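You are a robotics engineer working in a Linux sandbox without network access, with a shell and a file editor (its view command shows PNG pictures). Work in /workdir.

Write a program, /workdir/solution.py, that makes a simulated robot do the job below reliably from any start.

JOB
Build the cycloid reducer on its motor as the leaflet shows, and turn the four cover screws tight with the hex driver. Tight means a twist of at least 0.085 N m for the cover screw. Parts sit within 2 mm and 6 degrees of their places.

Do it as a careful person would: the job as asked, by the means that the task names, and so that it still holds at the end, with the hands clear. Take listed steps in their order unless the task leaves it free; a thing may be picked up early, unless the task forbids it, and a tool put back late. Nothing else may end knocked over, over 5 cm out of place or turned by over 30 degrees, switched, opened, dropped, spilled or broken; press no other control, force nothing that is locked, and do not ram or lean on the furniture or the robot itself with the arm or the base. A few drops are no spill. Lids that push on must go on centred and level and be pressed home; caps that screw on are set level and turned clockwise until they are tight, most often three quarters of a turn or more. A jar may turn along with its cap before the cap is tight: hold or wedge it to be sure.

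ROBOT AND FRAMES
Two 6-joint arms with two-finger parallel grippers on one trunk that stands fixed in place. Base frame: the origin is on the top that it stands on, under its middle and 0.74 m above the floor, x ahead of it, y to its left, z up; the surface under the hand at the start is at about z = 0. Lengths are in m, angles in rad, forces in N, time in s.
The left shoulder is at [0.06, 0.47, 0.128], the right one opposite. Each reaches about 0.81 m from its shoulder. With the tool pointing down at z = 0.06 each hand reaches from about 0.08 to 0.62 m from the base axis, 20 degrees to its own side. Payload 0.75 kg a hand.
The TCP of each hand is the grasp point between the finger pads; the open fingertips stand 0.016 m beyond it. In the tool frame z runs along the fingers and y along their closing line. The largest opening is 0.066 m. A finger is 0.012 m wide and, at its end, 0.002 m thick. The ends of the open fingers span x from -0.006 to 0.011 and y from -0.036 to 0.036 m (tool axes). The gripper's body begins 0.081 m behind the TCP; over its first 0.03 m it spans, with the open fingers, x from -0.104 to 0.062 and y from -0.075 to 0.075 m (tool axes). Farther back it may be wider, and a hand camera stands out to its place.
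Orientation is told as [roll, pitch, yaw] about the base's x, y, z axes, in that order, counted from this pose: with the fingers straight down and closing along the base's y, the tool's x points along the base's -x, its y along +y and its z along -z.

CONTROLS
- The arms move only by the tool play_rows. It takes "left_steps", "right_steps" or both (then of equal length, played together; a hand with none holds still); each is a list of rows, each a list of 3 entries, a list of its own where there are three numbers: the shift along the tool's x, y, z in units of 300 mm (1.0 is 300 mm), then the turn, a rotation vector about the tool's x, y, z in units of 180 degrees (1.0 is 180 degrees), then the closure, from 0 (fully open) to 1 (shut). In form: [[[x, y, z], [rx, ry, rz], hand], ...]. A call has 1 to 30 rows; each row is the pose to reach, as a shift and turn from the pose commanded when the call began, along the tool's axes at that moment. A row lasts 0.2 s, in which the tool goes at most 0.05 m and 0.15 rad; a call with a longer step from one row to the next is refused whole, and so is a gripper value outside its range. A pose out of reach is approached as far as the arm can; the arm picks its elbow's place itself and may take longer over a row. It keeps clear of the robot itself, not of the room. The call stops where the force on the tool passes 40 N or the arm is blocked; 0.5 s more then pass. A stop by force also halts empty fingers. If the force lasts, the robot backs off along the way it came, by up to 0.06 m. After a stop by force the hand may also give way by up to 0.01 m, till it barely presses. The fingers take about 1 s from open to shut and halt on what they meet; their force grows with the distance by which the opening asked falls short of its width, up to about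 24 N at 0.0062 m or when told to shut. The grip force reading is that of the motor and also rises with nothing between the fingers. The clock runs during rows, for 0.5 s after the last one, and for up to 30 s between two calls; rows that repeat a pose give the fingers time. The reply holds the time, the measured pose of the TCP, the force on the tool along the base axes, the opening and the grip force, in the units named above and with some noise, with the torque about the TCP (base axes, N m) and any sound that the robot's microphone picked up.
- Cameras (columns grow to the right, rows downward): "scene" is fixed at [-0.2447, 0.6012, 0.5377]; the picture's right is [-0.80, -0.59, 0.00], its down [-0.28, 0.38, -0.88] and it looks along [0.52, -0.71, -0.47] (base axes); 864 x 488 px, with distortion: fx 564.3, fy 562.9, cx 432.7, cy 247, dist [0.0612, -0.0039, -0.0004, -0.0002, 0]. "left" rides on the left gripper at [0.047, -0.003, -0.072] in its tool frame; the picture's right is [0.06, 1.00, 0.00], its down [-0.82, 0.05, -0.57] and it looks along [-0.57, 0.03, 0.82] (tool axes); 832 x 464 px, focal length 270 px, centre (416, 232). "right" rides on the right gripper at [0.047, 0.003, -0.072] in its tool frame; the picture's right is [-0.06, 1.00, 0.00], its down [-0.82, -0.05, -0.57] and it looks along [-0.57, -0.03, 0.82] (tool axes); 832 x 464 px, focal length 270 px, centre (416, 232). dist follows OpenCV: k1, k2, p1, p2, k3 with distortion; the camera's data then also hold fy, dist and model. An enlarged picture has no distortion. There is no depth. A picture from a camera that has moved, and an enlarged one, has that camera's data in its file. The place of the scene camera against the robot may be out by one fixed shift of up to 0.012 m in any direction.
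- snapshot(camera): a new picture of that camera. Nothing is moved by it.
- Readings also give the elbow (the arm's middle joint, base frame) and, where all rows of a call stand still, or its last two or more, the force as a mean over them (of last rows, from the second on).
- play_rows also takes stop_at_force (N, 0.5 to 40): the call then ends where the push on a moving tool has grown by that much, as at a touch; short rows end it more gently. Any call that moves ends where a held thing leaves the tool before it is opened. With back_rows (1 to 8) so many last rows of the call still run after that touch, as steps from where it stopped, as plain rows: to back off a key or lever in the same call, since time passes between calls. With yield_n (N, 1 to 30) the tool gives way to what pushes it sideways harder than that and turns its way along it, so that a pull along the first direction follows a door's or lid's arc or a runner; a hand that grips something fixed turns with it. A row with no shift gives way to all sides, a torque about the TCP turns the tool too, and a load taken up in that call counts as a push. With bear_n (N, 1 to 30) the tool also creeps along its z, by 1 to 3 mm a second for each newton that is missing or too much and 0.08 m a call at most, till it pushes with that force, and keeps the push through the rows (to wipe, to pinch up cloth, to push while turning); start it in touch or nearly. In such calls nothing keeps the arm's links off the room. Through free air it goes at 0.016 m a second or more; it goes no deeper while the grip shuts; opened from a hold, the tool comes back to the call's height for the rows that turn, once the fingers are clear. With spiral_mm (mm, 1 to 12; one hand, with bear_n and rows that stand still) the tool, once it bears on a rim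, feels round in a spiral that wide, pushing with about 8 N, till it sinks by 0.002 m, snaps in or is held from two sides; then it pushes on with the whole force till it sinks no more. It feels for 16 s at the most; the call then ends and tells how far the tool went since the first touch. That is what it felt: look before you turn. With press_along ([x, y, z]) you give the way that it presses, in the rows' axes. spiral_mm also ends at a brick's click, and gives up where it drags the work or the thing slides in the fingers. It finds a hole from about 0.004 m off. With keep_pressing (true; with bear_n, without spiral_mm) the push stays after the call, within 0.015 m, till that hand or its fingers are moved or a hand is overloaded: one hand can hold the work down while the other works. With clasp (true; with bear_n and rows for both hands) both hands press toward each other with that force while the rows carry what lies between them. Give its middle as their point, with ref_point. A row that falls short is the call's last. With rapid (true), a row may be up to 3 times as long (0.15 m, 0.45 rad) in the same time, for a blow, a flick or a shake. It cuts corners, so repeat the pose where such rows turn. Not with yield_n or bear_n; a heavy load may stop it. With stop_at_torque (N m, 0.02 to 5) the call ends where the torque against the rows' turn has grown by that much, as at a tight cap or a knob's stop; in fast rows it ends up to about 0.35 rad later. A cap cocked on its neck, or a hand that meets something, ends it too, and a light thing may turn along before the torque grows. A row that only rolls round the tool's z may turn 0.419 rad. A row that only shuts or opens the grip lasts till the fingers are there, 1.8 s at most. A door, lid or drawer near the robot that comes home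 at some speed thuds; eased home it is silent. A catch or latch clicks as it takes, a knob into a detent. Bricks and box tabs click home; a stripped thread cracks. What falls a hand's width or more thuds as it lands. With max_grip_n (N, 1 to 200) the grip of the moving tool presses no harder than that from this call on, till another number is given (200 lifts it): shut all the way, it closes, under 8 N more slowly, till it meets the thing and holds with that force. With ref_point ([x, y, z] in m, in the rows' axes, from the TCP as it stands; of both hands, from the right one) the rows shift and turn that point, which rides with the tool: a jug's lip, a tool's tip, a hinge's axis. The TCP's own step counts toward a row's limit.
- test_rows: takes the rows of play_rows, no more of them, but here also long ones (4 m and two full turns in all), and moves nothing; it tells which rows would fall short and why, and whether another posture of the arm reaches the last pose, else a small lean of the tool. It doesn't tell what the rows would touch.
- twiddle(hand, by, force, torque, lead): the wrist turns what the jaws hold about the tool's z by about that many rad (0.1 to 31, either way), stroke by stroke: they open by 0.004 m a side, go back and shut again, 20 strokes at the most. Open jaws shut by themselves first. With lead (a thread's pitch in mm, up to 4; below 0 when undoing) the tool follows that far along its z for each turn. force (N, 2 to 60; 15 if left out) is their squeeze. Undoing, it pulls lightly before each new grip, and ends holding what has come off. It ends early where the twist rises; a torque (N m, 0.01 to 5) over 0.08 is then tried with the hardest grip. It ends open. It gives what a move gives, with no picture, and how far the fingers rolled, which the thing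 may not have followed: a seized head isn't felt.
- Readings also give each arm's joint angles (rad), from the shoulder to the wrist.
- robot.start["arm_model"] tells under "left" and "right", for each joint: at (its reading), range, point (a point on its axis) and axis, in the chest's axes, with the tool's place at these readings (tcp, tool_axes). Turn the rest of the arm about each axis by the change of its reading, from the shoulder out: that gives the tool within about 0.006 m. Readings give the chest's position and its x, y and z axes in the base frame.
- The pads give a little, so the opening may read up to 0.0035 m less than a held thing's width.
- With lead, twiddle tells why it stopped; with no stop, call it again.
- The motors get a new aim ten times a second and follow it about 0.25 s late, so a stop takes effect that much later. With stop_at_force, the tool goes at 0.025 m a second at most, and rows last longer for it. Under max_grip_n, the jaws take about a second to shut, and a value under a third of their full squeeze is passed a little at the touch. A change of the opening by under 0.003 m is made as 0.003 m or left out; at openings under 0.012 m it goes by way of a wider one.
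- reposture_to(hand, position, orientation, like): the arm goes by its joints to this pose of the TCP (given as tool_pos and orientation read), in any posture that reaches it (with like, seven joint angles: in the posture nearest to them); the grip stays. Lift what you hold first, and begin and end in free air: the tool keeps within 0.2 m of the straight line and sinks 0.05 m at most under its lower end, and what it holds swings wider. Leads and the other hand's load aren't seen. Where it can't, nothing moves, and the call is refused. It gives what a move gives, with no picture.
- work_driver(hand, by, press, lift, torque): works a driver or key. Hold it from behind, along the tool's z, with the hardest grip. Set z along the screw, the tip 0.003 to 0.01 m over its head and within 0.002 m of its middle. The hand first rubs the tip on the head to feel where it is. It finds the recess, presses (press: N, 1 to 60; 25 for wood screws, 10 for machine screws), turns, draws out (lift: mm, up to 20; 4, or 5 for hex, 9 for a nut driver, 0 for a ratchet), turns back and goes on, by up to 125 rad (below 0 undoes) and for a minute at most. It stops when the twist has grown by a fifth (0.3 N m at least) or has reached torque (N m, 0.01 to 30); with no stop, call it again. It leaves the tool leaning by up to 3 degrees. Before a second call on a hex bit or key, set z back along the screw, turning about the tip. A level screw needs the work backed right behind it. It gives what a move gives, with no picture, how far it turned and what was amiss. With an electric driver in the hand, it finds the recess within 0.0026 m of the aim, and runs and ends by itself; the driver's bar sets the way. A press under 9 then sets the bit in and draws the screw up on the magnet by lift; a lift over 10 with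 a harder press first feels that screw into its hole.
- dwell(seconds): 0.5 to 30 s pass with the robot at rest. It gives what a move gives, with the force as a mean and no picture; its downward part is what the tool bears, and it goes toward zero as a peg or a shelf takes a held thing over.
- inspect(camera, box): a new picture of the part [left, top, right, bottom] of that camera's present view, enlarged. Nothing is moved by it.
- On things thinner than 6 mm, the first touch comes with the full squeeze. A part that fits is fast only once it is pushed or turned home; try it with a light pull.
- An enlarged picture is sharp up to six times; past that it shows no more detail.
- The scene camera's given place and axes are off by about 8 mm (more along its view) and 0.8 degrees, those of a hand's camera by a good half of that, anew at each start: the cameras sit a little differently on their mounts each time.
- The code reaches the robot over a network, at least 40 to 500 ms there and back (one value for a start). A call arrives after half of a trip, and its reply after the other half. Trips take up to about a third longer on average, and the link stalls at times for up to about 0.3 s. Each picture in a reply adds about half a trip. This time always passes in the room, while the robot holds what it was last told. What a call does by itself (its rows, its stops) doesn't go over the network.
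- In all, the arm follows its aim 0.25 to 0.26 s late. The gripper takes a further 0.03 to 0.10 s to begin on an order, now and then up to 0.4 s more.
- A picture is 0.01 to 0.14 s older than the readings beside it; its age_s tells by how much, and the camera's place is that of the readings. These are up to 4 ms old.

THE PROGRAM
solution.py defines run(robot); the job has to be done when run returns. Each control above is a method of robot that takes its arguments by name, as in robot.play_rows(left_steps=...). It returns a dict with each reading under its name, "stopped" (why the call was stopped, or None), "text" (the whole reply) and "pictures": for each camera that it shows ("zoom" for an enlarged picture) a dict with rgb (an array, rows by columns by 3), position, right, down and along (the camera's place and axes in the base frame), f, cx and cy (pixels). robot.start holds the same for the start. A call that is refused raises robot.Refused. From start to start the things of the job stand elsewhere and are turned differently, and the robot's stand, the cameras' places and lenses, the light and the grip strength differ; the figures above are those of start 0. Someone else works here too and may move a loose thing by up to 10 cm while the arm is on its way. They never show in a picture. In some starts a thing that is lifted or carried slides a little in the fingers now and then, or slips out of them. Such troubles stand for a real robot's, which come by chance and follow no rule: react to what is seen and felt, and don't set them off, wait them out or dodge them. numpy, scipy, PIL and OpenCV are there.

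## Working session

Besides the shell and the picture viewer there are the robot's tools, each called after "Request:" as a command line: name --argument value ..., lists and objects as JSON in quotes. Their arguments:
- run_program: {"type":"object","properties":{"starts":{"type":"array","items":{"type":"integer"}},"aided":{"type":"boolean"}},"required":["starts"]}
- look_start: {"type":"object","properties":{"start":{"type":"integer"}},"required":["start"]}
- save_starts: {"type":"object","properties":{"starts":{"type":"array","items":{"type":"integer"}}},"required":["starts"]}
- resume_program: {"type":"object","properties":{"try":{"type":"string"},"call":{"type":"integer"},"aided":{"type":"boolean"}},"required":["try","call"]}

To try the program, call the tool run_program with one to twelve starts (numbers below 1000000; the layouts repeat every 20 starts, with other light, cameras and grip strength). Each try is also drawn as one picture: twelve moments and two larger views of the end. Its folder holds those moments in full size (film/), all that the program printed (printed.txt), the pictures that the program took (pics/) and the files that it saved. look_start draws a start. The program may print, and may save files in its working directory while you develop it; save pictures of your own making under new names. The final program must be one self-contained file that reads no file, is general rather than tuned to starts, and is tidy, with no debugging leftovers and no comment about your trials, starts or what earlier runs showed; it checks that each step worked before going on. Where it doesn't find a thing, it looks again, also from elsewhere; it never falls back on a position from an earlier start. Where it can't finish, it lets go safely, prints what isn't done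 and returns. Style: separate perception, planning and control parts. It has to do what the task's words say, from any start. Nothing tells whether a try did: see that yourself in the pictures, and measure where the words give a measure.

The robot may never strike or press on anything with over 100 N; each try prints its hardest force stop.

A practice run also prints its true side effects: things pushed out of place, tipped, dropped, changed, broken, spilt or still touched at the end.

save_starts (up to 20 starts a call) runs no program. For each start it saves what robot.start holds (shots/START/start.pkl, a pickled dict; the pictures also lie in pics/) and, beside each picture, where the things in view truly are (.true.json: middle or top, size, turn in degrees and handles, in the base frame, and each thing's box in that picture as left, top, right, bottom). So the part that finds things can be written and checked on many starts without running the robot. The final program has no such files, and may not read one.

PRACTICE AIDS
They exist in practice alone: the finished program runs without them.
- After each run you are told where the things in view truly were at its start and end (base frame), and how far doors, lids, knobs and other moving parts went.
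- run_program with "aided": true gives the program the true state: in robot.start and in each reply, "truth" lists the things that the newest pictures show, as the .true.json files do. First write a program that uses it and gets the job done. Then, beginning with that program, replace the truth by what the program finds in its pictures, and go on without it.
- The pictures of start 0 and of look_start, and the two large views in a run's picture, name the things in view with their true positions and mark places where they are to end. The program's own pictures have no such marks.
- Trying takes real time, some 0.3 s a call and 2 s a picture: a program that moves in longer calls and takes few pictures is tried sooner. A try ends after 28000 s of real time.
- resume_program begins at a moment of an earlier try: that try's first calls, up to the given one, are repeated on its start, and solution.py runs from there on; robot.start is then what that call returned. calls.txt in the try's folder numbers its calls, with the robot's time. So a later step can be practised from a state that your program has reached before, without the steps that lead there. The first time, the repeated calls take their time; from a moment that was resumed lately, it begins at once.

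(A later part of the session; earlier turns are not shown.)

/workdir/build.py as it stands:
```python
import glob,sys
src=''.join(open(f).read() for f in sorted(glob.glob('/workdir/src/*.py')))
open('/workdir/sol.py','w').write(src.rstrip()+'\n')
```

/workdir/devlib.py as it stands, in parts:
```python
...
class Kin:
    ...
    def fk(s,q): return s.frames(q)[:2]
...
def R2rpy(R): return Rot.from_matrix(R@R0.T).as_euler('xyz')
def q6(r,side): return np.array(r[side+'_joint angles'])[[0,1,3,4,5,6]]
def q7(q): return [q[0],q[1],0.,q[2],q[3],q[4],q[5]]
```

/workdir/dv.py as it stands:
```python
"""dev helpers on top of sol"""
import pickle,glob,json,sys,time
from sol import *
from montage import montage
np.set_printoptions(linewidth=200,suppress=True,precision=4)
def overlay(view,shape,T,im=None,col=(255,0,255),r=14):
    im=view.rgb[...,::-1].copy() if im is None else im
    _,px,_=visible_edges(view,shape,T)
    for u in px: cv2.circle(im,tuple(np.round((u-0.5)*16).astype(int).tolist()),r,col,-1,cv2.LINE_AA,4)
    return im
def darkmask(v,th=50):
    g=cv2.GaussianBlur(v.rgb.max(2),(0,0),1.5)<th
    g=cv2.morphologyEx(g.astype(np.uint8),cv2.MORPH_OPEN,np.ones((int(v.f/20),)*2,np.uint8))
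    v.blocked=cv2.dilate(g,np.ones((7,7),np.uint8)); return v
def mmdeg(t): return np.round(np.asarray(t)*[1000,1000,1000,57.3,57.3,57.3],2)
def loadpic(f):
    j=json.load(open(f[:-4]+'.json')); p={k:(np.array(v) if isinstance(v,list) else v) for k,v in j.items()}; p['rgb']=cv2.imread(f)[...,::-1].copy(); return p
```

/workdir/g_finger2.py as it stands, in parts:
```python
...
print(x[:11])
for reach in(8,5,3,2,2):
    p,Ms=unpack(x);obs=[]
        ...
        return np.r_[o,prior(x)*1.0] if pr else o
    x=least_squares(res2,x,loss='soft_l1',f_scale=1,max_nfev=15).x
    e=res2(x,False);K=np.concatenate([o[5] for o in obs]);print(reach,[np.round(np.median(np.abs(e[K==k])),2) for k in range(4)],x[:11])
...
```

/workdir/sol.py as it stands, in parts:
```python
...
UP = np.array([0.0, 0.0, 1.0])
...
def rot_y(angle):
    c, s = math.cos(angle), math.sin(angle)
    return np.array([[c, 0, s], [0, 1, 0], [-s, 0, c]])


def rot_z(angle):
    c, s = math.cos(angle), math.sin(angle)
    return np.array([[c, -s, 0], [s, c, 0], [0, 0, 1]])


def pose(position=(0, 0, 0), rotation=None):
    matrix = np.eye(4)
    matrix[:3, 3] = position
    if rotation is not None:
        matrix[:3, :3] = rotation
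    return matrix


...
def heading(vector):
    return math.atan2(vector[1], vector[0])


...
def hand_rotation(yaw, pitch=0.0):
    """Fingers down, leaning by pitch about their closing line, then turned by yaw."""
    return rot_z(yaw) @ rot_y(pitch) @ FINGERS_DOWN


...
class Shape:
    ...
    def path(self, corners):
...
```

View /workdir/v/a.png

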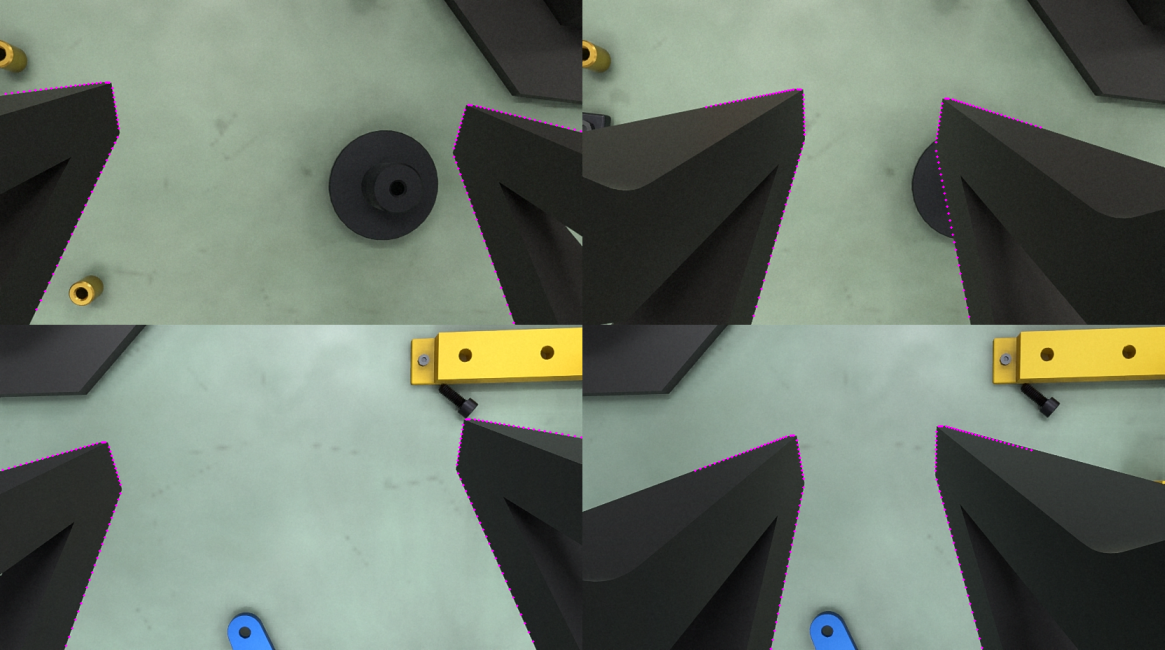

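```bash
cd /workdir && cat t3.py | head -60; sed -i 's/^for fs in(1,.2).*$/p0,M0=pickle.load(open("v\/fing.pkl","rb"));x=np.r_[p0,np.concatenate([pose_twist(inverse(s[2])@M)\/[MM,MM,MM,DEG,DEG,DEG] for s,M in zip(sets,M0)])]/; s/for reach in(8,5,3,2,2)/for reach in(3,3,2,2,2,2)/; s/max_nfev=15/max_nfev=25,x_scale="jac"/' g_finger2.py && python3 g_finger2.py | tail -10; python3 t3.py | tail -40
```

```text
from dv import *
from devlib import Kin,rpy2R
from scipy.optimize import least_squares
D=pickle.load(open('v/cal.pkl','rb'))
def grav(K,q):
    P,R,o,ax=K.frames(q)
    # unit gravity torques of point masses: elbow, wrist, hand
    H=P-R[:,2]*0.11
    t=lambda X:np.einsum('ij,ij->i',ax,np.cross(X-o,[0,0,-1.]))
    return t(o[2])*[1,1,0,0,0,0]*1.0+t(o[3])*[1,1,1,0,0,0]*0.5+t(H)*1.0
for st,o in D.items():
  for side in('left','right'):
    K=Kin(side);d=[x for x in o if x[0]==side and x[5]>0.55]
    mounts=[inverse(pose(x[2][side+'_tool_pos'],rpy2R(x[2][side+'_orientation'])))@x[3] for x in d]
    Mt=pose(np.mean([m[:3,3] for m in mounts],0),Rotation.from_matrix([m[:3,:3] for m in mounts]).mean().as_matrix())
    if st==1: print(Mt)
    Q=[]
    for x in d:
        T=x[3]@inverse(Mt);Q.append(K.ik(T[:3,3],T[:3,:3]))
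    G=[grav(K,q) for q in Q]
    def res(p,raw=False):
        out=[]
        for x,q,g in zip(d,Q,G):
            P,R=K.fk(q+p[:6]+p[6:12]*g)
            C=pose(P,R)@twist_pose(p[12:18])@Mt
            est=C@inverse(x[3])@x[4]
            e=pose_twist(inverse(est)@pose([.2705+p[18],.0718+p[19],.058+p[21]],rot_z(-np.pi/2+p[20])))
            out.append(e if raw else e/[.001,.001,.001,.004,.004,.004])
        if raw: return np.array(out)
        return np.r_[np.concatenate(out),p/np.r_[[0.05]*6,[0.1]*6,[.005]*3,[.008]*3,.002,.002,.01,.001]]
    s=least_squares(res,np.zeros(22),loss='soft_l1');p=s.x
    e=res(p,True)
    print(st,side,len(d),'off',np.round(p[:6]*57.3,1),'flex',np.round(p[6:12]*57.3,1),'mount',mmdeg(p[12:18]),np.round(p[18:]*1000,1))
    print('     raw',mmdeg(np.sqrt((res(p*0,True)**2).mean(0))),'rms',mmdeg(np.sqrt((e**2).mean(0))))
2 [np.float64(0.18), np.float64(0.18), np.float64(0.19), np.float64(0.27)] [  8.5837   0.0255  17.0548  -1.2526  -0.0936  16.733  -12.8815   3.6023   1.5194   4.8338  11.3406]
2 [np.float64(0.18), np.float64(0.18), np.float64(0.19), np.float64(0.25)] [  8.5855   0.0253  17.0539  -1.2514  -0.094   16.7321 -12.8813   3.603    1.5193   4.8333  11.3429]
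1 left [ 39.1233  -1.5263 -68.5307] [-10.25   1.12   2.16   0.26   0.63  -0.16]
1 right [ 48.3623   5.7664 -69.4161] [ 0.27  2.79  1.54 -0.   -0.15 -0.1 ]
21 left [ 49.7027  -7.1826 -75.3729] [ 2.56 -2.77 -4.43 -0.43 -0.08  0.07]
21 right [ 41.4909   3.0399 -66.4471] [-5.18  0.85  4.44 -0.32  0.02  0.17]
41 left [ 50.1996  -8.307  -70.5901] [ 3.37 -3.99  0.44 -0.37 -0.41 -0.12]
41 right [ 56.978    6.2559 -77.0794] [10.41  3.48 -6.16  0.13  0.29  0.07]
61 left [ 51.8011  -6.209  -71.7394] [ 2.97 -2.63 -1.24 -0.6  -0.31 -0.11]
61 right [ 43.34     9.7929 -70.2825] [-4.54  7.62  0.58  0.03  0.15  0.14]
[[ 0.0592 -0.8168 -0.5739  0.0485]
 [ 0.9982  0.0485  0.0341 -0.0027]
 [ 0.     -0.5749  0.8182 -0.0705]
 [ 0.      0.      0.      1.    ]]
1 left 35 off [ 0.2 -0.2  0.2  0.4 -1.4  3. ] flex [ 0.   0.1 -0.   0.3  0.3  0. ] mount [-8.54  1.18  2.97  0.44  0.51 -0.05] [ 1.5 -1.7 -6.3  0.7]
     raw [9.37 6.47 4.18 0.6  1.32 3.16] rms [0.13 0.16 0.16 0.07 0.07 0.02]
[[-0.0602 -0.8167 -0.5739  0.0477]
 [ 0.9982 -0.0495 -0.0343  0.003 ]
 [-0.0004 -0.5749  0.8182 -0.071 ]
 [ 0.      0.      0.      1.    ]]
1 right 36 off [ 0.5  0.2 -0.  -1.9  0.1 -1.8] flex [-0.   0.1  0.3 -1.   0.4  0. ] mount [ 0.44  3.09  2.28 -0.13 -0.19 -0.04] [-0.8 -3.9 -0.7  0.5]
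     raw [4.26 3.66 7.39 1.56 1.21 2.11] rms [0.22 0.22 0.33 0.07 0.05 0.03]
21 left 36 off [-0.  -0.3  0.2  0.3 -1.3  2.7] flex [0.  0.2 0.1 1.7 0.5 0. ] mount [ 1.8  -3.81 -3.97 -0.21 -0.36 -0.05] [ 1.3 -2.2 -3.2  0.7]
     raw [5.34 3.91 4.23 0.59 1.33 2.94] rms [0.22 0.22 0.29 0.09 0.12 0.03]
21 right 33 off [ 0.5  0.3  0.  -1.9  0.1 -1.5] flex [ 0.  -0.   0.1 -0.8 -0.1  0. ] mount [-6.05  0.51  5.02 -0.44 -0.   -0.03] [-0.6 -2.2  0.1  0.3]
     raw [4.7  5.   8.92 1.5  1.26 1.82] rms [0.22 0.23 0.35 0.07 0.05 0.04]
41 left 36 off [-0.1 -0.3  0.1  0.5 -1.4  2.9] flex [ 0.   0.2  0.3  0.7 -0.2 -0. ] mount [ 2.28 -4.85  0.75 -0.27 -0.4  -0.05] [ 1.3 -2.8 -2.6  0.5]
     raw [5.81 4.25 1.73 0.6  1.47 3.13] rms [0.15 0.14 0.22 0.07 0.07 0.02]
41 right 35 off [ 0.5  0.2  0.3 -1.9  0.2 -1.6] flex [ 0.   0.  -0.3 -0.7  1.   0. ] mount [ 9.55  3.1  -5.42  0.15  0.18 -0.04] [-0.5 -2.   0.3  0.1]
     raw [7.39 9.02 4.16 1.65 1.29 1.9 ] rms [0.25 0.25 0.37 0.07 0.1  0.04]
61 left 36 off [ 0.  -0.2  0.2  0.4 -1.4  2.8] flex [ 0.   0.1  0.1  0.3 -0.2 -0. ] mount [ 3.69 -2.51 -0.52 -0.46 -0.47 -0.05] [ 1.  -1.2 -3.7  0.5]
     raw [6.18 4.13 1.6  0.74 1.43 3.06] rms [0.13 0.14 0.17 0.06 0.07 0.02]
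61 right 34 off [ 0.6  0.3 -0.2 -1.9  0.1 -1.6] flex [-0.  -0.   0.6 -1.  -0.1 -0. ] mount [-4.17  6.79  1.21 -0.11  0.15 -0.04] [-0.5 -3.   1.3  0.2]
     raw [7.23 4.68 6.97 1.63 1.31 1.89] rms [0.26 0.28 0.38 0.08 0.13 0.04]
```

```bash
cd /workdir
python3 - <<'EOF'
import pickle,numpy as np
from devlib import *
np.set_printoptions(precision=4,suppress=True,linewidth=200)
for i in range(20):
    s=pickle.load(open(f'shots/{i}/start.pkl','rb'));o=[]
    for side in('left','right'):
        K=Kin(side);p,R=K.fk(q6(s,side));o+=[np.round((p-s[side+'_tool_pos'])*1000,1)]
    am=s['arm_model']['left']
    if i==0: print(am, s.keys())
    print(i,s['chest position'],*o,s['left_tool_pos'],s['right_tool_pos'],s['left_orientation'],s['right_orientation'])
EOF
```

```text
{'at': [0.8793, 0.14521, 0.0, 1.20882, -0.00087, 1.80188, 0.87563], 'range': [[-3.05433, 3.05433], [-1.81514, 1.22173], [0.0, 0.0], [0.03491, 3.10669], [-3.05433, 3.05433], [-1.8326, 2.19911], [-3.05433, 3.05433]], 'point': [[0.06, 0.47, -0.048], [0.06, 0.47, 0.0], [0.06, 0.47, 0.0], [0.1253, 0.3912, 0.2883], [0.2498, 0.2407, 0.3313], [0.3121, 0.1655, 0.3528], [0.3112, 0.1667, 0.2481]], 'axis': [[0.0, 0.0, -1.0], [0.7703, 0.6377, 0.0], [0.0, 0.0, 0.0], [0.7703, 0.6377, 0.0], [-0.6228, 0.7522, -0.2151], [0.7701, 0.6379, 0.0009], [0.0085, -0.0117, 0.9999]], 'slides': [False, False, False, False, False, False, False], 'tcp': [0.3105, 0.1678, 0.1531], 'tool_axes': [[-1.0, 0.0026, 0.0077], [0.0027, 0.9999, 0.0116], [-0.0077, 0.0117, -0.9999]]} dict_keys(['stopped', 'text', 'time', 'left_tool_pos', 'left_orientation', 'left_force', 'left_torque', 'left_grip_width', 'left_gripper_force', 'left_joint angles', 'left_elbow', 'right_tool_pos', 'right_orientation', 'right_force', 'right_torque', 'right_grip_width', 'right_gripper_force',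 'right_joint angles', 'right_elbow', 'chest position', 'chest axes', 'pictures', 'arm_model'])
0 [-0.0001, -0.0001, 0.128] [-0.3 -0.3 -0.3] [-0.1 -0.4 -0.1] [0.3106, 0.1681, 0.2811] [0.3396, -0.0965, 0.2474] [0.012, 0.007, -0.001] [-0.014, 0.01, 0.003]
1 [0.0, 0.0, 0.1279] [ 0.1 -0.1  0.1] [ 0.   0.2 -0. ] [0.2893, 0.4356, 0.3009] [0.3006, -0.4697, 0.3248] [0.005, 0.012, 0.002] [0.0, 0.01, 0.0]
2 [0.0, 0.0003, 0.1279] [ 0.3 -0.  -0. ] [-0.1  0.3 -0.6] [0.3085, 0.1727, 0.2487] [0.2727, -0.0938, 0.2873] [0.012, 0.009, -0.003] [-0.012, 0.009, 0.005]
3 [0.0001, 0.0, 0.1281] [-0.1 -0.3  0. ] [ 0.2 -0.3  0.2] [0.2908, 0.3014, 0.3539] [0.2876, -0.0264, 0.2471] [0.007, 0.009, -0.002] [-0.016, 0.009, 0.004]
4 [-0.0001, -0.0, 0.1282] [0.4 0.  0.2] [ 0.3 -0.  -0.3] [0.3273, 0.1312, 0.248] [0.2649, -0.1147, 0.2878] [0.014, 0.01, -0.005] [-0.014, 0.007, 0.004]
5 [0.0, -0.0001, 0.1282] [-0.1 -0.3 -0.1] [-0.2  0.2 -0.3] [0.4002, 0.4127, 0.2492] [0.3008, -0.4703, 0.3251] [0.005, 0.014, 0.0] [-0.003, 0.01, 0.002]
6 [0.0, 0.0, 0.128] [ 0.1 -0.2  0.6] [-0.  -0.1 -0.2] [0.3347, 0.1108, 0.2478] [0.313, -0.1627, 0.2484] [0.014, 0.009, -0.005] [-0.012, 0.01, 0.003]
7 [-0.0, 0.0001, 0.1281] [-0.2 -0.4  0.4] [-0.1  0.1 -0.5] [0.3037, 0.1806, 0.2905] [0.2872, -0.0275, 0.2469] [0.01, 0.009, -0.004] [-0.016, 0.009, 0.005]
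8 [0.0001, -0.0, 0.1281] [-0.1  0.3 -0.1] [0.4 0.4 0.1] [0.2929, 0.1988, 0.2786] [0.2833, -0.0569, 0.2756] [0.012, 0.009, -0.001] [-0.014, 0.009, 0.006]
9 [-0.0, -0.0001, 0.128] [-0.2 -0.1  0.2] [ 0.1 -0.5  0.4] [0.411, 0.3605, 0.2491] [0.3498, -0.0527, 0.2471] [0.005, 0.012, -0.002] [-0.014, 0.009, 0.004]
10 [0.0, -0.0002, 0.128] [-0.1 -0.1 -0.2] [0.4 0.  0.4] [0.3399, 0.0927, 0.2476] [0.3185, -0.1508, 0.2493] [0.013, 0.012, -0.007] [-0.007, 0.01, 0.005]
11 [-0.0001, 0.0002, 0.128] [ 0.1 -0.2  0. ] [ 0.2 -0.2 -0.2] [0.2994, 0.188, 0.2856] [0.334, -0.1127, 0.2475] [0.011, 0.009, -0.003] [-0.014, 0.01, 0.003]
12 [-0.0002, -0.0, 0.1281] [ 0.2 -0.2  0.3] [-0.  -0.4 -0.1] [0.2955, 0.1936, 0.2972] [0.3328, -0.1174, 0.2478] [0.011, 0.01, -0.002] [-0.012, 0.01, 0.007]
13 [0.0, -0.0001, 0.1279] [0.4 0.1 0.2] [-0.4 -0.  -0. ] [0.3037, 0.18, 0.2491] [0.2837, -0.0551, 0.2767] [0.01, 0.009, -0.005] [-0.016, 0.007, 0.005]
14 [-0.0001, 0.0, 0.1279] [ 0.5 -0.  -0.1] [-0.3 -0.3  0.3] [0.3158, 0.1562, 0.2486] [0.3326, -0.1172, 0.2482] [0.011, 0.011, -0.004] [-0.011, 0.009, 0.005]
15 [0.0001, -0.0002, 0.1278] [-0.2  0.1  0. ] [-0.4  0.4 -0.1] [0.3521, 0.2256, 0.2487] [0.2818, -0.0622, 0.2808] [0.01, 0.01, -0.003] [-0.012, 0.007, 0.005]
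16 [0.0001, 0.0, 0.1279] [0.2 0.2 0.3] [-0.3  0.1  0.6] [0.3482, 0.2303, 0.2495] [0.343, -0.0839, 0.2472] [0.009, 0.011, -0.003] [-0.014, 0.01, 0.005]
17 [0.0, -0.0001, 0.1279] [ 0.4 -0.3 -0.2] [ 0.2 -0.2  0.4] [0.345, 0.2357, 0.2491] [0.2809, -0.067, 0.2802] [0.009, 0.011, -0.004] [-0.014, 0.009, 0.006]
18 [0.0001, 0.0002, 0.1279] [ 0.1 -0.2  0.4] [-0.3  0.4  0.1] [0.3342, 0.1123, 0.2479] [0.3365, -0.1055, 0.248] [0.014, 0.01, -0.004] [-0.012, 0.01, 0.005]
19 [-0.0001, 0.0001, 0.128] [-0.1 -0.3  0.3] [ 0.1 -0.4 -0.1] [0.3031, 0.1823, 0.2866] [0.2806, -0.0675, 0.2715] [0.014, 0.009, -0.003] [-0.014, 0.009, 0.005]
```

```bash
cd /workdir && cat > src/d_chain.py <<'EOF'
# ======================================================================================
# Planning: the arm's chain of joints
# ======================================================================================


class Chain:
    """Base, shoulder, elbow, forearm roll, wrist pitch and spin, signed as they are read."""

    UPPER, FORE, HAND, BEND = 0.30585, 0.30, 0.1997, 0.196
    LOW = np.array([-3.054, -1.815, 0.035, -3.054, -1.833, -3.054])
    HIGH = np.array([3.054, 1.222, 3.107, 3.054, 2.199, 3.054])

    def __init__(self, side):
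        self.outward = 1 if side == "left" else -1
        self.shoulder = np.array([0.06, 0.47 * self.outward, 0.128])
        self.signs = np.array([-self.outward, 1, 1, -self.outward, 1, -self.outward])

    def frames(self, angles):
        """The hand's pose, and a point on each joint's axis with the direction of that axis."""
        q = np.asarray(angles) * self.signs
        base = rot_z(q[0])
        fore = base @ rot_y(q[1] + q[2])
        rolled = fore @ rot_z(q[3])
        hand = rolled @ rot_y(q[4]) @ rot_z(q[5])
        elbow = self.shoulder + self.UPPER * (base @ rot_y(q[1] + self.BEND))[:, 2]
        wrist = elbow + self.FORE * fore[:, 2]
        points = np.array([self.shoulder, self.shoulder, elbow, wrist, wrist, wrist])
        axes = np.array([UP, base[:, 1], base[:, 1], fore[:, 2], rolled[:, 1], hand[:, 2]]) * self.signs[:, None]
        return pose(wrist + self.HAND * hand[:, 2], hand), points, axes

    def hand(self, angles):
        return self.frames(angles)[0]

    def jacobian(self, angles):
        hand, points, axes = self.frames(angles)
        return np.vstack([np.cross(axes, hand[:3, 3] - points).T, axes.T])

    def angles(self, hand):
        """The joint angles for a pose of the hand, elbow up; None beyond the arm's length."""
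        wrist = hand[:3, 3] - self.HAND * hand[:3, 2] - self.shoulder
        bend = (wrist @ wrist - self.UPPER ** 2 - self.FORE ** 2) / (2 * self.UPPER * self.FORE)
        if abs(bend) >= 1:
            return None
        bend, base = math.acos(bend), heading(wrist)
        lean = math.atan2(math.hypot(*wrist[:2]), wrist[2])
        lean -= math.atan2(self.FORE * math.sin(bend), self.UPPER + self.FORE * math.cos(bend))
        rest = (rot_z(base) @ rot_y(lean + bend)).T @ hand[:3, :3]
        return self.signs * [base, lean - self.BEND, bend + self.BEND, math.atan2(rest[1, 2], rest[0, 2]),
                             math.acos(min(1.0, rest[2, 2])), math.atan2(rest[2, 1], -rest[2, 0])]


EOF
python3 build.py
cat > solution.py <<'EOF'
import sys,os,pickle
sys.path.insert(0,'/workdir')
from sol import *
from devlib import R2rpy,q7,zoom
def run(robot):
    log=[]
    def goto(side,T):
        q=Chain(side).angles(T)
        robot.reposture_to(hand=side,position=list(T[:3,3]),orientation=list(R2rpy(T[:3,:3])),like=q7(q))
        return robot.dwell(seconds=0.5)
    goto('right',pose([.3,-.44,.32],hand_rotation(0)))
    for side,sg in(('left',1),('right',-1)):
        for x,p in((.16,.42),(.22,.2),(.3,.05),(.37,-.12),(.42,-.3)):
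            r=goto(side,pose([x,sg*.22,.32],hand_rotation(0,p)))
            s=robot.inspect(camera=side,box=[187,0,645,255.4])
            log.append((side,r,s))
        goto(side,pose([.3,sg*.44,.32],hand_rotation(0)))
    s=robot.snapshot(camera='scene')
    pickle.dump((log,s),open('log.pkl','wb'))
EOF
```

```text
(no output)
```

Request:
run_program --starts '[100,101,102,103,104,105,106,107,108,109]' --aided true

```text
start 100: the program ran to its end; ended at 32 s after 37 calls; force stops 0; side effects: none; picture: runs/008_start100/film.png
truly, at the start (base frame, m): ring roller middle [0.183, 0.009, 0.008], turned -119.0 degrees; ring roller middle [0.405, 0.018, 0.008], turned -40.0 degrees; ring roller middle [0.388, 0.07, 0.008], turned -125.0 degrees; ring roller middle [0.328, 0.235, 0.008], turned -75.0 degrees; ring roller middle [0.254, 0.136, 0.008], turned -164.0 degrees; ring roller middle [0.234, 0.077, 0.008], turned -178.0 degrees; ring roller middle [0.207, -0.044, 0.008], turned 114.0 degrees; eccentric cam middle [0.296, -0.213, 0.009], turned -127.0 degrees; cycloid disc middle [0.034, 0.133, 0.009], turned 170.0 degrees; output flange middle [0.355, 0.166, 0.025], turned -78.0 degrees; output bearing middle [0.393, -0.222, 0.006], turned 142.0 degrees; reducer cover middle [0.405, -0.466, 0.01], turned 152.0 degrees; cover screw middle [0.208, -0.103, 0.004], turned 89.0 degrees; cover screw middle [0.207, -0.172, 0.004], turned -77.0 degrees; cover screw middle [0.149, -0.162, 0.004], turned -70.0 degrees; cover screw middle [0.152, -0.059, 0.004], turned -171.0 degrees
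truly, at the end (base frame, m): ring roller middle [0.183, 0.009, 0.008], turned -119.0 degrees; ring roller middle [0.405, 0.018, 0.008], turned -40.0 degrees; ring roller middle [0.388, 0.07, 0.008], turned -125.0 degrees; ring roller middle [0.328, 0.235, 0.008], turned -75.0 degrees; ring roller middle [0.254, 0.136, 0.008], turned -164.0 degrees; ring roller middle [0.234, 0.077, 0.008], turned -178.0 degrees; ring roller middle [0.207, -0.044, 0.008], turned 114.0 degrees; eccentric cam middle [0.296, -0.213, 0.009], turned -127.0 degrees; cycloid disc middle [0.034, 0.133, 0.009], turned 170.0 degrees; output flange middle [0.355, 0.166, 0.025], turned -78.0 degrees; output bearing middle [0.393, -0.222, 0.006], turned 142.0 degrees; reducer cover middle [0.405, -0.466, 0.01], turned 152.0 degrees; cover screw middle [0.208, -0.103, 0.004], turned 89.0 degrees; cover screw middle [0.207, -0.172, 0.004], turned -77.0 degrees; cover screw middle [0.149, -0.162, 0.004], turned -70.0 degrees; cover screw middle [0.152, -0.059, 0.004], turned -171.0 degrees

start 101: the program ran to its end; ended at 46 s after 37 calls; force stops 0; side effects: none; picture: runs/008_start101/film.png
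truly, at the start (base frame, m): ring roller middle [0.106, 0.341, 0.008], turned -65.0 degrees; ring roller middle [0.3, 0.196, 0.008], turned 143.0 degrees; ring roller middle [0.121, 0.119, 0.008], turned 72.0 degrees; ring roller middle [0.175, 0.146, 0.008], turned -127.0 degrees; ring roller middle [0.389, 0.178, 0.008], turned 81.0 degrees; ring roller middle [0.285, -0.041, 0.008], turned -165.0 degrees; ring roller middle [0.39, 0.3, 0.008], turned 36.0 degrees; eccentric cam middle [0.129, 0.072, 0.009], turned 150.0 degrees; cycloid disc middle [0.037, 0.204, 0.009], turned -173.0 degrees; output flange middle [0.221, 0.356, 0.025], turned 56.0 degrees; output bearing middle [0.353, -0.18, 0.006], turned 85.0 degrees; reducer cover middle [0.37, -0.313, 0.01], turned -113.0 degrees; cover screw middle [0.093, -0.04, 0.004], turned -166.0 degrees; cover screw middle [0.196, -0.077, 0.004], turned -14.0 degrees; cover screw middle [0.171, -0.219, 0.004], turned -72.0 degrees; cover screw middle [0.378, 0.037, 0.004], turned 63.0 degrees
truly, at the end (base frame, m): ring roller middle [0.106, 0.341, 0.008], turned -65.0 degrees; ring roller middle [0.3, 0.196, 0.008], turned 143.0 degrees; ring roller middle [0.121, 0.119, 0.008], turned 72.0 degrees; ring roller middle [0.175, 0.146, 0.008], turned -127.0 degrees; ring roller middle [0.389, 0.178, 0.008], turned 81.0 degrees; ring roller middle [0.285, -0.041, 0.008], turned -165.0 degrees; ring roller middle [0.39, 0.3, 0.008], turned 36.0 degrees; eccentric cam middle [0.129, 0.072, 0.009], turned 150.0 degrees; cycloid disc middle [0.037, 0.204, 0.009], turned -173.0 degrees; output flange middle [0.221, 0.356, 0.025], turned 56.0 degrees; output bearing middle [0.353, -0.18, 0.006], turned 85.0 degrees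; reducer cover middle [0.37, -0.313, 0.01], turned -113.0 degrees; cover screw middle [0.093, -0.04, 0.004], turned -166.0 degrees; cover screw middle [0.196, -0.077, 0.004], turned -14.0 degrees; cover screw middle [0.171, -0.219, 0.004], turned -72.0 degrees; cover screw middle [0.378, 0.037, 0.004], turned 63.0 degrees

start 102: the program ran to its end; ended at 41 s after 37 calls; force stops 0; side effects: none; picture: runs/008_start102/film.png
truly, at the start (base frame, m): ring roller middle [0.328, 0.356, 0.008], turned 152.0 degrees; ring roller middle [0.417, 0.232, 0.008], turned 163.0 degrees; ring roller middle [0.315, 0.125, 0.008], turned -12.0 degrees; ring roller middle [0.261, -0.049, 0.008], turned 7.0 degrees; ring roller middle [0.382, -0.228, 0.008], turned -144.0 degrees; ring roller middle [0.267, -0.126, 0.008], turned -146.0 degrees; ring roller middle [0.371, 0.281, 0.008], turned -108.0 degrees; eccentric cam middle [0.31, 0.203, 0.009], turned -179.0 degrees; cycloid disc middle [0.127, 0.084, 0.009], turned -112.0 degrees; output flange middle [0.434, 0.138, 0.025], turned 82.0 degrees; output bearing middle [0.461, -0.148, 0.006], turned 51.0 degrees; reducer cover middle [0.386, -0.392, 0.01], turned -46.0 degrees; cover screw middle [0.482, -0.204, 0.004], turned 140.0 degrees; cover screw middle [0.229, -0.062, 0.004], turned -158.0 degrees; cover screw middle [0.387, -0.155, 0.004], turned 91.0 degrees; cover screw middle [0.187, -0.133, 0.004], turned 137.0 degrees
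truly, at the end (base frame, m): ring roller middle [0.328, 0.356, 0.008], turned 152.0 degrees; ring roller middle [0.417, 0.232, 0.008], turned 163.0 degrees; ring roller middle [0.315, 0.125, 0.008], turned -12.0 degrees; ring roller middle [0.261, -0.049, 0.008], turned 7.0 degrees; ring roller middle [0.382, -0.228, 0.008], turned -144.0 degrees; ring roller middle [0.267, -0.126, 0.008], turned -146.0 degrees; ring roller middle [0.371, 0.281, 0.008], turned -108.0 degrees; eccentric cam middle [0.31, 0.203, 0.009], turned -179.0 degrees; cycloid disc middle [0.127, 0.084, 0.009], turned -112.0 degrees; output flange middle [0.434, 0.138, 0.025], turned 82.0 degrees; output bearing middle [0.461, -0.148, 0.006], turned 51.0 degrees; reducer cover middle [0.386, -0.392, 0.01], turned -46.0 degrees; cover screw middle [0.482, -0.204, 0.004], turned 140.0 degrees; cover screw middle [0.229, -0.062, 0.004], turned -158.0 degrees; cover screw middle [0.387, -0.155, 0.004], turned 91.0 degrees; cover screw middle [0.187, -0.133, 0.004], turned 137.0 degrees

start 103: the program ran to its end; ended at 29 s after 37 calls; force stops 0; side effects: none; picture: runs/008_start103/film.png
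truly, at the start (base frame, m): ring roller middle [0.419, 0.41, 0.008], turned 80.0 degrees; ring roller middle [0.221, -0.023, 0.008], turned -75.0 degrees; ring roller middle [0.357, 0.212, 0.008], turned 108.0 degrees; ring roller middle [0.159, 0.255, 0.008], turned 46.0 degrees; ring roller middle [0.405, 0.343, 0.008], turned -162.0 degrees; ring roller middle [0.162, 0.217, 0.008], turned -76.0 degrees; ring roller middle [0.252, 0.263, 0.008], turned 131.0 degrees; eccentric cam middle [0.225, 0.208, 0.009], turned 23.0 degrees; cycloid disc middle [0.038, 0.145, 0.009], turned -111.0 degrees; output flange middle [0.484, 0.352, 0.025], turned 58.0 degrees; output bearing middle [0.346, -0.137, 0.006], turned -134.0 degrees; reducer cover middle [0.31, -0.337, 0.01], turned -169.0 degrees; cover screw middle [0.125, -0.284, 0.004], turned -138.0 degrees; cover screw middle [0.073, 0.055, 0.004], turned 160.0 degrees; cover screw middle [0.196, -0.119, 0.008], turned 100.0 degrees; cover screw middle [0.131, -0.201, 0.004], turned 19.0 degrees
truly, at the end (base frame, m): ring roller middle [0.419, 0.41, 0.008], turned 80.0 degrees; ring roller middle [0.221, -0.023, 0.008], turned -75.0 degrees; ring roller middle [0.357, 0.212, 0.008], turned 108.0 degrees; ring roller middle [0.159, 0.255, 0.008], turned 46.0 degrees; ring roller middle [0.405, 0.343, 0.008], turned -162.0 degrees; ring roller middle [0.162, 0.217, 0.008], turned -76.0 degrees; ring roller middle [0.252, 0.263, 0.008], turned 131.0 degrees; eccentric cam middle [0.225, 0.208, 0.009], turned 23.0 degrees; cycloid disc middle [0.038, 0.145, 0.009], turned -111.0 degrees; output flange middle [0.484, 0.352, 0.025], turned 58.0 degrees; output bearing middle [0.346, -0.137, 0.006], turned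 -134.0 degrees; reducer cover middle [0.31, -0.337, 0.01], turned -169.0 degrees; cover screw middle [0.125, -0.284, 0.004], turned -138.0 degrees; cover screw middle [0.073, 0.055, 0.004], turned 160.0 degrees; cover screw middle [0.196, -0.119, 0.008], turned 100.0 degrees; cover screw middle [0.131, -0.201, 0.004], turned 19.0 degrees

start 104: the program ran to its end; ended at 38 s after 37 calls; force stops 0; side effects: none; picture: runs/008_start104/film.png
truly, at the start (base frame, m): ring roller middle [0.19, 0.11, 0.008], turned -22.0 degrees; ring roller middle [0.413, 0.095, 0.008], turned -92.0 degrees; ring roller middle [0.299, 0.115, 0.008], turned 10.0 degrees; ring roller middle [0.353, 0.138, 0.008], turned 112.0 degrees; ring roller middle [0.354, 0.086, 0.008], turned 127.0 degrees; ring roller middle [0.114, 0.245, 0.008], turned 26.0 degrees; ring roller middle [0.126, 0.017, 0.008], turned -147.0 degrees; eccentric cam middle [0.236, -0.097, 0.009], turned 39.0 degrees; cycloid disc middle [0.265, 0.275, 0.009], turned 61.0 degrees; output flange middle [0.439, 0.329, 0.025], turned -103.0 degrees; output bearing middle [0.131, -0.209, 0.006], turned 128.0 degrees; reducer cover middle [0.315, -0.414, 0.01], turned 98.0 degrees; cover screw middle [0.086, -0.343, 0.004], turned -143.0 degrees; cover screw middle [0.141, -0.025, 0.004], turned 125.0 degrees; cover screw middle [0.402, -0.318, 0.004], turned -127.0 degrees; cover screw middle [0.29, -0.319, 0.004], turned -170.0 degrees
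truly, at the end (base frame, m): ring roller middle [0.19, 0.11, 0.008], turned -22.0 degrees; ring roller middle [0.413, 0.095, 0.008], turned -92.0 degrees; ring roller middle [0.299, 0.115, 0.008], turned 10.0 degrees; ring roller middle [0.353, 0.138, 0.008], turned 112.0 degrees; ring roller middle [0.354, 0.086, 0.008], turned 127.0 degrees; ring roller middle [0.114, 0.245, 0.008], turned 26.0 degrees; ring roller middle [0.126, 0.017, 0.008], turned -147.0 degrees; eccentric cam middle [0.236, -0.097, 0.009], turned 39.0 degrees; cycloid disc middle [0.265, 0.275, 0.009], turned 61.0 degrees; output flange middle [0.439, 0.329, 0.025], turned -103.0 degrees; output bearing middle [0.131, -0.209, 0.006], turned 128.0 degrees; reducer cover middle [0.315, -0.414, 0.01], turned 98.0 degrees; cover screw middle [0.086, -0.343, 0.004], turned -143.0 degrees; cover screw middle [0.141, -0.025, 0.004], turned 125.0 degrees; cover screw middle [0.402, -0.318, 0.004], turned -127.0 degrees; cover screw middle [0.29, -0.319, 0.004], turned -170.0 degrees

start 105: the program ran to its end; ended at 35 s after 37 calls; force stops 0; side effects: none; picture: runs/008_start105/film.png
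truly, at the start (base frame, m): ring roller middle [0.321, 0.233, 0.008], turned 16.0 degrees; ring roller middle [0.159, 0.034, 0.008], turned -74.0 degrees; ring roller middle [0.413, 0.277, 0.008], turned -128.0 degrees; ring roller middle [0.094, 0.271, 0.008], turned -47.0 degrees; ring roller middle [0.526, 0.301, 0.008], turned -159.0 degrees; ring roller middle [0.37, -0.173, 0.008], turned -106.0 degrees; ring roller middle [0.187, 0.229, 0.008], turned -39.0 degrees; eccentric cam middle [0.475, -0.112, 0.009], turned 21.0 degrees; cycloid disc middle [0.306, 0.147, 0.009], turned -134.0 degrees; output flange middle [0.419, 0.125, 0.025], turned 80.0 degrees; output bearing middle [0.404, -0.262, 0.006], turned 171.0 degrees; reducer cover middle [0.505, -0.451, 0.01], turned -21.0 degrees; cover screw middle [0.157, -0.08, 0.004], turned -146.0 degrees; cover screw middle [0.416, -0.169, 0.004], turned -49.0 degrees; cover screw middle [0.258, 0.056, 0.004], turned 34.0 degrees; cover screw middle [0.236, -0.1, 0.004], turned -67.0 degrees
truly, at the end (base frame, m): ring roller middle [0.321, 0.233, 0.008], turned 16.0 degrees; ring roller middle [0.159, 0.034, 0.008], turned -74.0 degrees; ring roller middle [0.413, 0.277, 0.008], turned -128.0 degrees; ring roller middle [0.094, 0.271, 0.008], turned -47.0 degrees; ring roller middle [0.526, 0.301, 0.008], turned -159.0 degrees; ring roller middle [0.37, -0.173, 0.008], turned -106.0 degrees; ring roller middle [0.187, 0.229, 0.008], turned -39.0 degrees; eccentric cam middle [0.475, -0.112, 0.009], turned 21.0 degrees; cycloid disc middle [0.306, 0.147, 0.009], turned -134.0 degrees; output flange middle [0.419, 0.125, 0.025], turned 80.0 degrees; output bearing middle [0.404, -0.262, 0.006],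 turned 171.0 degrees; reducer cover middle [0.505, -0.451, 0.01], turned -21.0 degrees; cover screw middle [0.157, -0.08, 0.004], turned -146.0 degrees; cover screw middle [0.416, -0.169, 0.004], turned -49.0 degrees; cover screw middle [0.258, 0.056, 0.004], turned 34.0 degrees; cover screw middle [0.236, -0.1, 0.004], turned -67.0 degrees

start 106: the program ran to its end; ended at 47 s after 37 calls; force stops 0; side effects: none; picture: runs/008_start106/film.png
truly, at the start (base frame, m): ring roller middle [0.41, -0.139, 0.008], turned 43.0 degrees; ring roller middle [0.422, 0.015, 0.008], turned -27.0 degrees; ring roller middle [0.244, 0.181, 0.008], turned 141.0 degrees; ring roller middle [0.241, 0.374, 0.008], turned -71.0 degrees; ring roller middle [0.398, 0.234, 0.008], turned 22.0 degrees; ring roller middle [0.193, 0.074, 0.008], turned -14.0 degrees; ring roller middle [0.103, 0.302, 0.008], turned -104.0 degrees; eccentric cam middle [0.293, 0.143, 0.009], turned -105.0 degrees; cycloid disc middle [0.389, 0.133, 0.009], turned -152.0 degrees; output flange middle [0.128, -0.039, 0.025], turned -52.0 degrees; output bearing middle [0.403, -0.212, 0.006], turned 159.0 degrees; reducer cover middle [0.255, -0.459, 0.01], turned 54.0 degrees; cover screw middle [0.265, -0.182, 0.004], turned 108.0 degrees; cover screw middle [0.203, -0.046, 0.004], turned -63.0 degrees; cover screw middle [0.543, -0.266, 0.004], turned 76.0 degrees; cover screw middle [0.4, -0.314, 0.004], turned 26.0 degrees
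truly, at the end (base frame, m): ring roller middle [0.41, -0.139, 0.008], turned 43.0 degrees; ring roller middle [0.422, 0.015, 0.008], turned -27.0 degrees; ring roller middle [0.244, 0.181, 0.008], turned 141.0 degrees; ring roller middle [0.241, 0.374, 0.008], turned -71.0 degrees; ring roller middle [0.398, 0.234, 0.008], turned 22.0 degrees; ring roller middle [0.193, 0.074, 0.008], turned -14.0 degrees; ring roller middle [0.103, 0.302, 0.008], turned -104.0 degrees; eccentric cam middle [0.293, 0.143, 0.009], turned -105.0 degrees; cycloid disc middle [0.389, 0.133, 0.009], turned -152.0 degrees; output flange middle [0.128, -0.039, 0.025], turned -52.0 degrees; output bearing middle [0.403, -0.212, 0.006], turned 159.0 degrees; reducer cover middle [0.255, -0.459, 0.01], turned 54.0 degrees; cover screw middle [0.265, -0.182, 0.004], turned 108.0 degrees; cover screw middle [0.203, -0.046, 0.004], turned -63.0 degrees; cover screw middle [0.543, -0.266, 0.004], turned 76.0 degrees; cover screw middle [0.4, -0.314, 0.004], turned 26.0 degrees

start 107: the program ran to its end; ended at 36 s after 37 calls; force stops 0; side effects: none; picture: runs/008_start107/film.png
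truly, at the start (base frame, m): ring roller middle [0.289, 0.204, 0.008], turned 95.0 degrees; ring roller middle [0.254, 0.285, 0.008], turned 132.0 degrees; ring roller middle [0.25, 0.156, 0.008], turned -78.0 degrees; ring roller middle [0.197, -0.041, 0.008], turned 46.0 degrees; ring roller middle [0.399, 0.146, 0.008], turned -45.0 degrees; ring roller middle [0.218, 0.205, 0.008], turned -95.0 degrees; eccentric cam middle [0.175, 0.303, 0.009], turned 152.0 degrees; cycloid disc middle [0.36, 0.274, 0.009], turned -89.0 degrees; output flange middle [0.18, 0.121, 0.025], turned -137.0 degrees; output bearing middle [0.403, -0.098, 0.006], turned -155.0 degrees; reducer cover middle [0.366, -0.41, 0.01], turned -76.0 degrees; cover screw middle [0.342, -0.152, 0.004], turned 65.0 degrees; cover screw middle [0.145, -0.05, 0.004], turned -11.0 degrees; cover screw middle [0.451, -0.193, 0.004], turned 16.0 degrees; cover screw middle [0.262, -0.106, 0.004], turned -166.0 degrees; stubby hex driver middle [0.285, -0.205, 0.067], turned -90.0 degrees
truly, at the end (base frame, m): ring roller middle [0.289, 0.204, 0.008], turned 95.0 degrees; ring roller middle [0.105, 0.031, 0.008], turned 150.0 degrees; ring roller middle [0.254, 0.285, 0.008], turned 132.0 degrees; ring roller middle [0.25, 0.156, 0.008], turned -78.0 degrees; ring roller middle [0.197, -0.041, 0.008], turned 46.0 degrees; ring roller middle [0.399, 0.146, 0.008], turned -45.0 degrees; ring roller middle [0.218, 0.205, 0.008], turned -95.0 degrees; eccentric cam middle [0.175, 0.303, 0.009], turned 152.0 degrees; cycloid disc middle [0.36, 0.274, 0.009], turned -89.0 degrees; output flange middle [0.18, 0.121, 0.025], turned -137.0 degrees; output bearing middle [0.403, -0.098, 0.006], turned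 -155.0 degrees; reducer cover middle [0.366, -0.41, 0.01], turned -76.0 degrees; cover screw middle [0.342, -0.152, 0.004], turned 65.0 degrees; cover screw middle [0.145, -0.05, 0.004], turned -11.0 degrees; cover screw middle [0.451, -0.193, 0.004], turned 16.0 degrees; cover screw middle [0.262, -0.106, 0.004], turned -166.0 degrees

start 108: the program ran to its end; ended at 35 s after 37 calls; force stops 0; side effects: none; picture: runs/008_start108/film.png
truly, at the start (base frame, m): ring roller middle [0.392, 0.075, 0.008], turned -104.0 degrees; ring roller middle [0.267, 0.346, 0.008], turned -107.0 degrees; ring roller middle [0.084, -0.094, 0.008], turned -128.0 degrees; ring roller middle [0.213, 0.353, 0.008], turned 39.0 degrees; ring roller middle [0.164, 0.076, 0.008], turned 168.0 degrees; ring roller middle [0.309, 0.133, 0.008], turned -64.0 degrees; eccentric cam middle [0.143, -0.019, 0.009], turned -31.0 degrees; cycloid disc middle [0.34, 0.252, 0.009], turned 97.0 degrees; output flange middle [0.242, 0.127, 0.025], turned -100.0 degrees; output bearing middle [-0.003, -0.172, 0.006], turned 112.0 degrees; reducer cover middle [0.395, -0.369, 0.01], turned -135.0 degrees; cover screw middle [0.379, 0.041, 0.004], turned 98.0 degrees; cover screw middle [0.075, -0.319, 0.004], turned -19.0 degrees; cover screw middle [0.39, -0.123, 0.004], turned -54.0 degrees; cover screw middle [0.12, -0.133, 0.004], turned 164.0 degrees; leaflet middle [0.532, -0.011, 0.133], turned -90.0 degrees
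truly, at the end (base frame, m): ring roller middle [0.392, 0.075, 0.008], turned -104.0 degrees; ring roller middle [0.267, 0.346, 0.008], turned -107.0 degrees; ring roller middle [0.084, -0.094, 0.008], turned -128.0 degrees; ring roller middle [0.213, 0.353, 0.008], turned 39.0 degrees; ring roller middle [0.164, 0.076, 0.008], turned 168.0 degrees; ring roller middle [0.309, 0.133, 0.008], turned -64.0 degrees; eccentric cam middle [0.143, -0.019, 0.009], turned -31.0 degrees; cycloid disc middle [0.34, 0.252, 0.009], turned 97.0 degrees; output flange middle [0.242, 0.127, 0.025], turned -100.0 degrees; output bearing middle [-0.003, -0.172, 0.006], turned 112.0 degrees; reducer cover middle [0.395, -0.369, 0.01], turned -135.0 degrees; cover screw middle [0.379, 0.041, 0.004], turned 98.0 degrees; cover screw middle [0.075, -0.319, 0.004], turned -19.0 degrees; cover screw middle [0.39, -0.123, 0.004], turned -54.0 degrees; cover screw middle [0.12, -0.133, 0.004], turned 164.0 degrees; stubby hex driver middle [0.235, -0.255, 0.067], turned -90.0 degrees

start 109: the program ran to its end; ended at 33 s after 37 calls; force stops 0; side effects: none; picture: runs/008_start109/film.png
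truly, at the start (base frame, m): ring roller middle [0.629, 0.223, 0.008], turned -172.0 degrees; ring roller middle [0.245, 0.246, 0.008], turned 153.0 degrees; ring roller middle [0.269, 0.293, 0.008], turned 34.0 degrees; ring roller middle [0.304, 0.147, 0.008], turned 169.0 degrees; ring roller middle [0.369, 0.141, 0.008], turned 142.0 degrees; ring roller middle [0.325, 0.108, 0.008], turned -157.0 degrees; ring roller middle [0.198, 0.162, 0.008], turned 55.0 degrees; eccentric cam middle [0.407, -0.169, 0.009], turned -113.0 degrees; cycloid disc middle [0.438, 0.245, 0.009], turned -23.0 degrees; output flange middle [0.313, 0.228, 0.025], turned -157.0 degrees; output bearing middle [0.206, -0.085, 0.006], turned 54.0 degrees; reducer cover middle [0.382, -0.379, 0.01], turned -171.0 degrees; cover screw middle [0.198, 0.084, 0.004], turned 159.0 degrees; cover screw middle [0.141, 0.014, 0.004], turned -81.0 degrees; cover screw middle [0.173, -0.38, 0.004], turned 179.0 degrees; cover screw middle [0.263, -0.028, 0.004], turned 141.0 degrees
truly, at the end (base frame, m): ring roller middle [0.629, 0.223, 0.008], turned -172.0 degrees; ring roller middle [0.245, 0.246, 0.008], turned 153.0 degrees; ring roller middle [0.269, 0.293, 0.008], turned 34.0 degrees; ring roller middle [0.304, 0.147, 0.008], turned 169.0 degrees; ring roller middle [0.369, 0.141, 0.008], turned 142.0 degrees; ring roller middle [0.325, 0.108, 0.008], turned -157.0 degrees; ring roller middle [0.198, 0.162, 0.008], turned 55.0 degrees; eccentric cam middle [0.407, -0.169, 0.009], turned -113.0 degrees; cycloid disc middle [0.438, 0.245, 0.009], turned -23.0 degrees; output flange middle [0.313, 0.228, 0.025], turned -157.0 degrees; output bearing middle [0.206, -0.085, 0.006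], turned 54.0 degrees; reducer cover middle [0.382, -0.379, 0.01], turned -171.0 degrees; cover screw middle [0.198, 0.084, 0.004], turned 159.0 degrees; cover screw middle [0.141, 0.014, 0.004], turned -81.0 degrees; cover screw middle [0.173, -0.38, 0.004], turned 179.0 degrees; cover screw middle [0.263, -0.028, 0.004], turned 141.0 degrees
```

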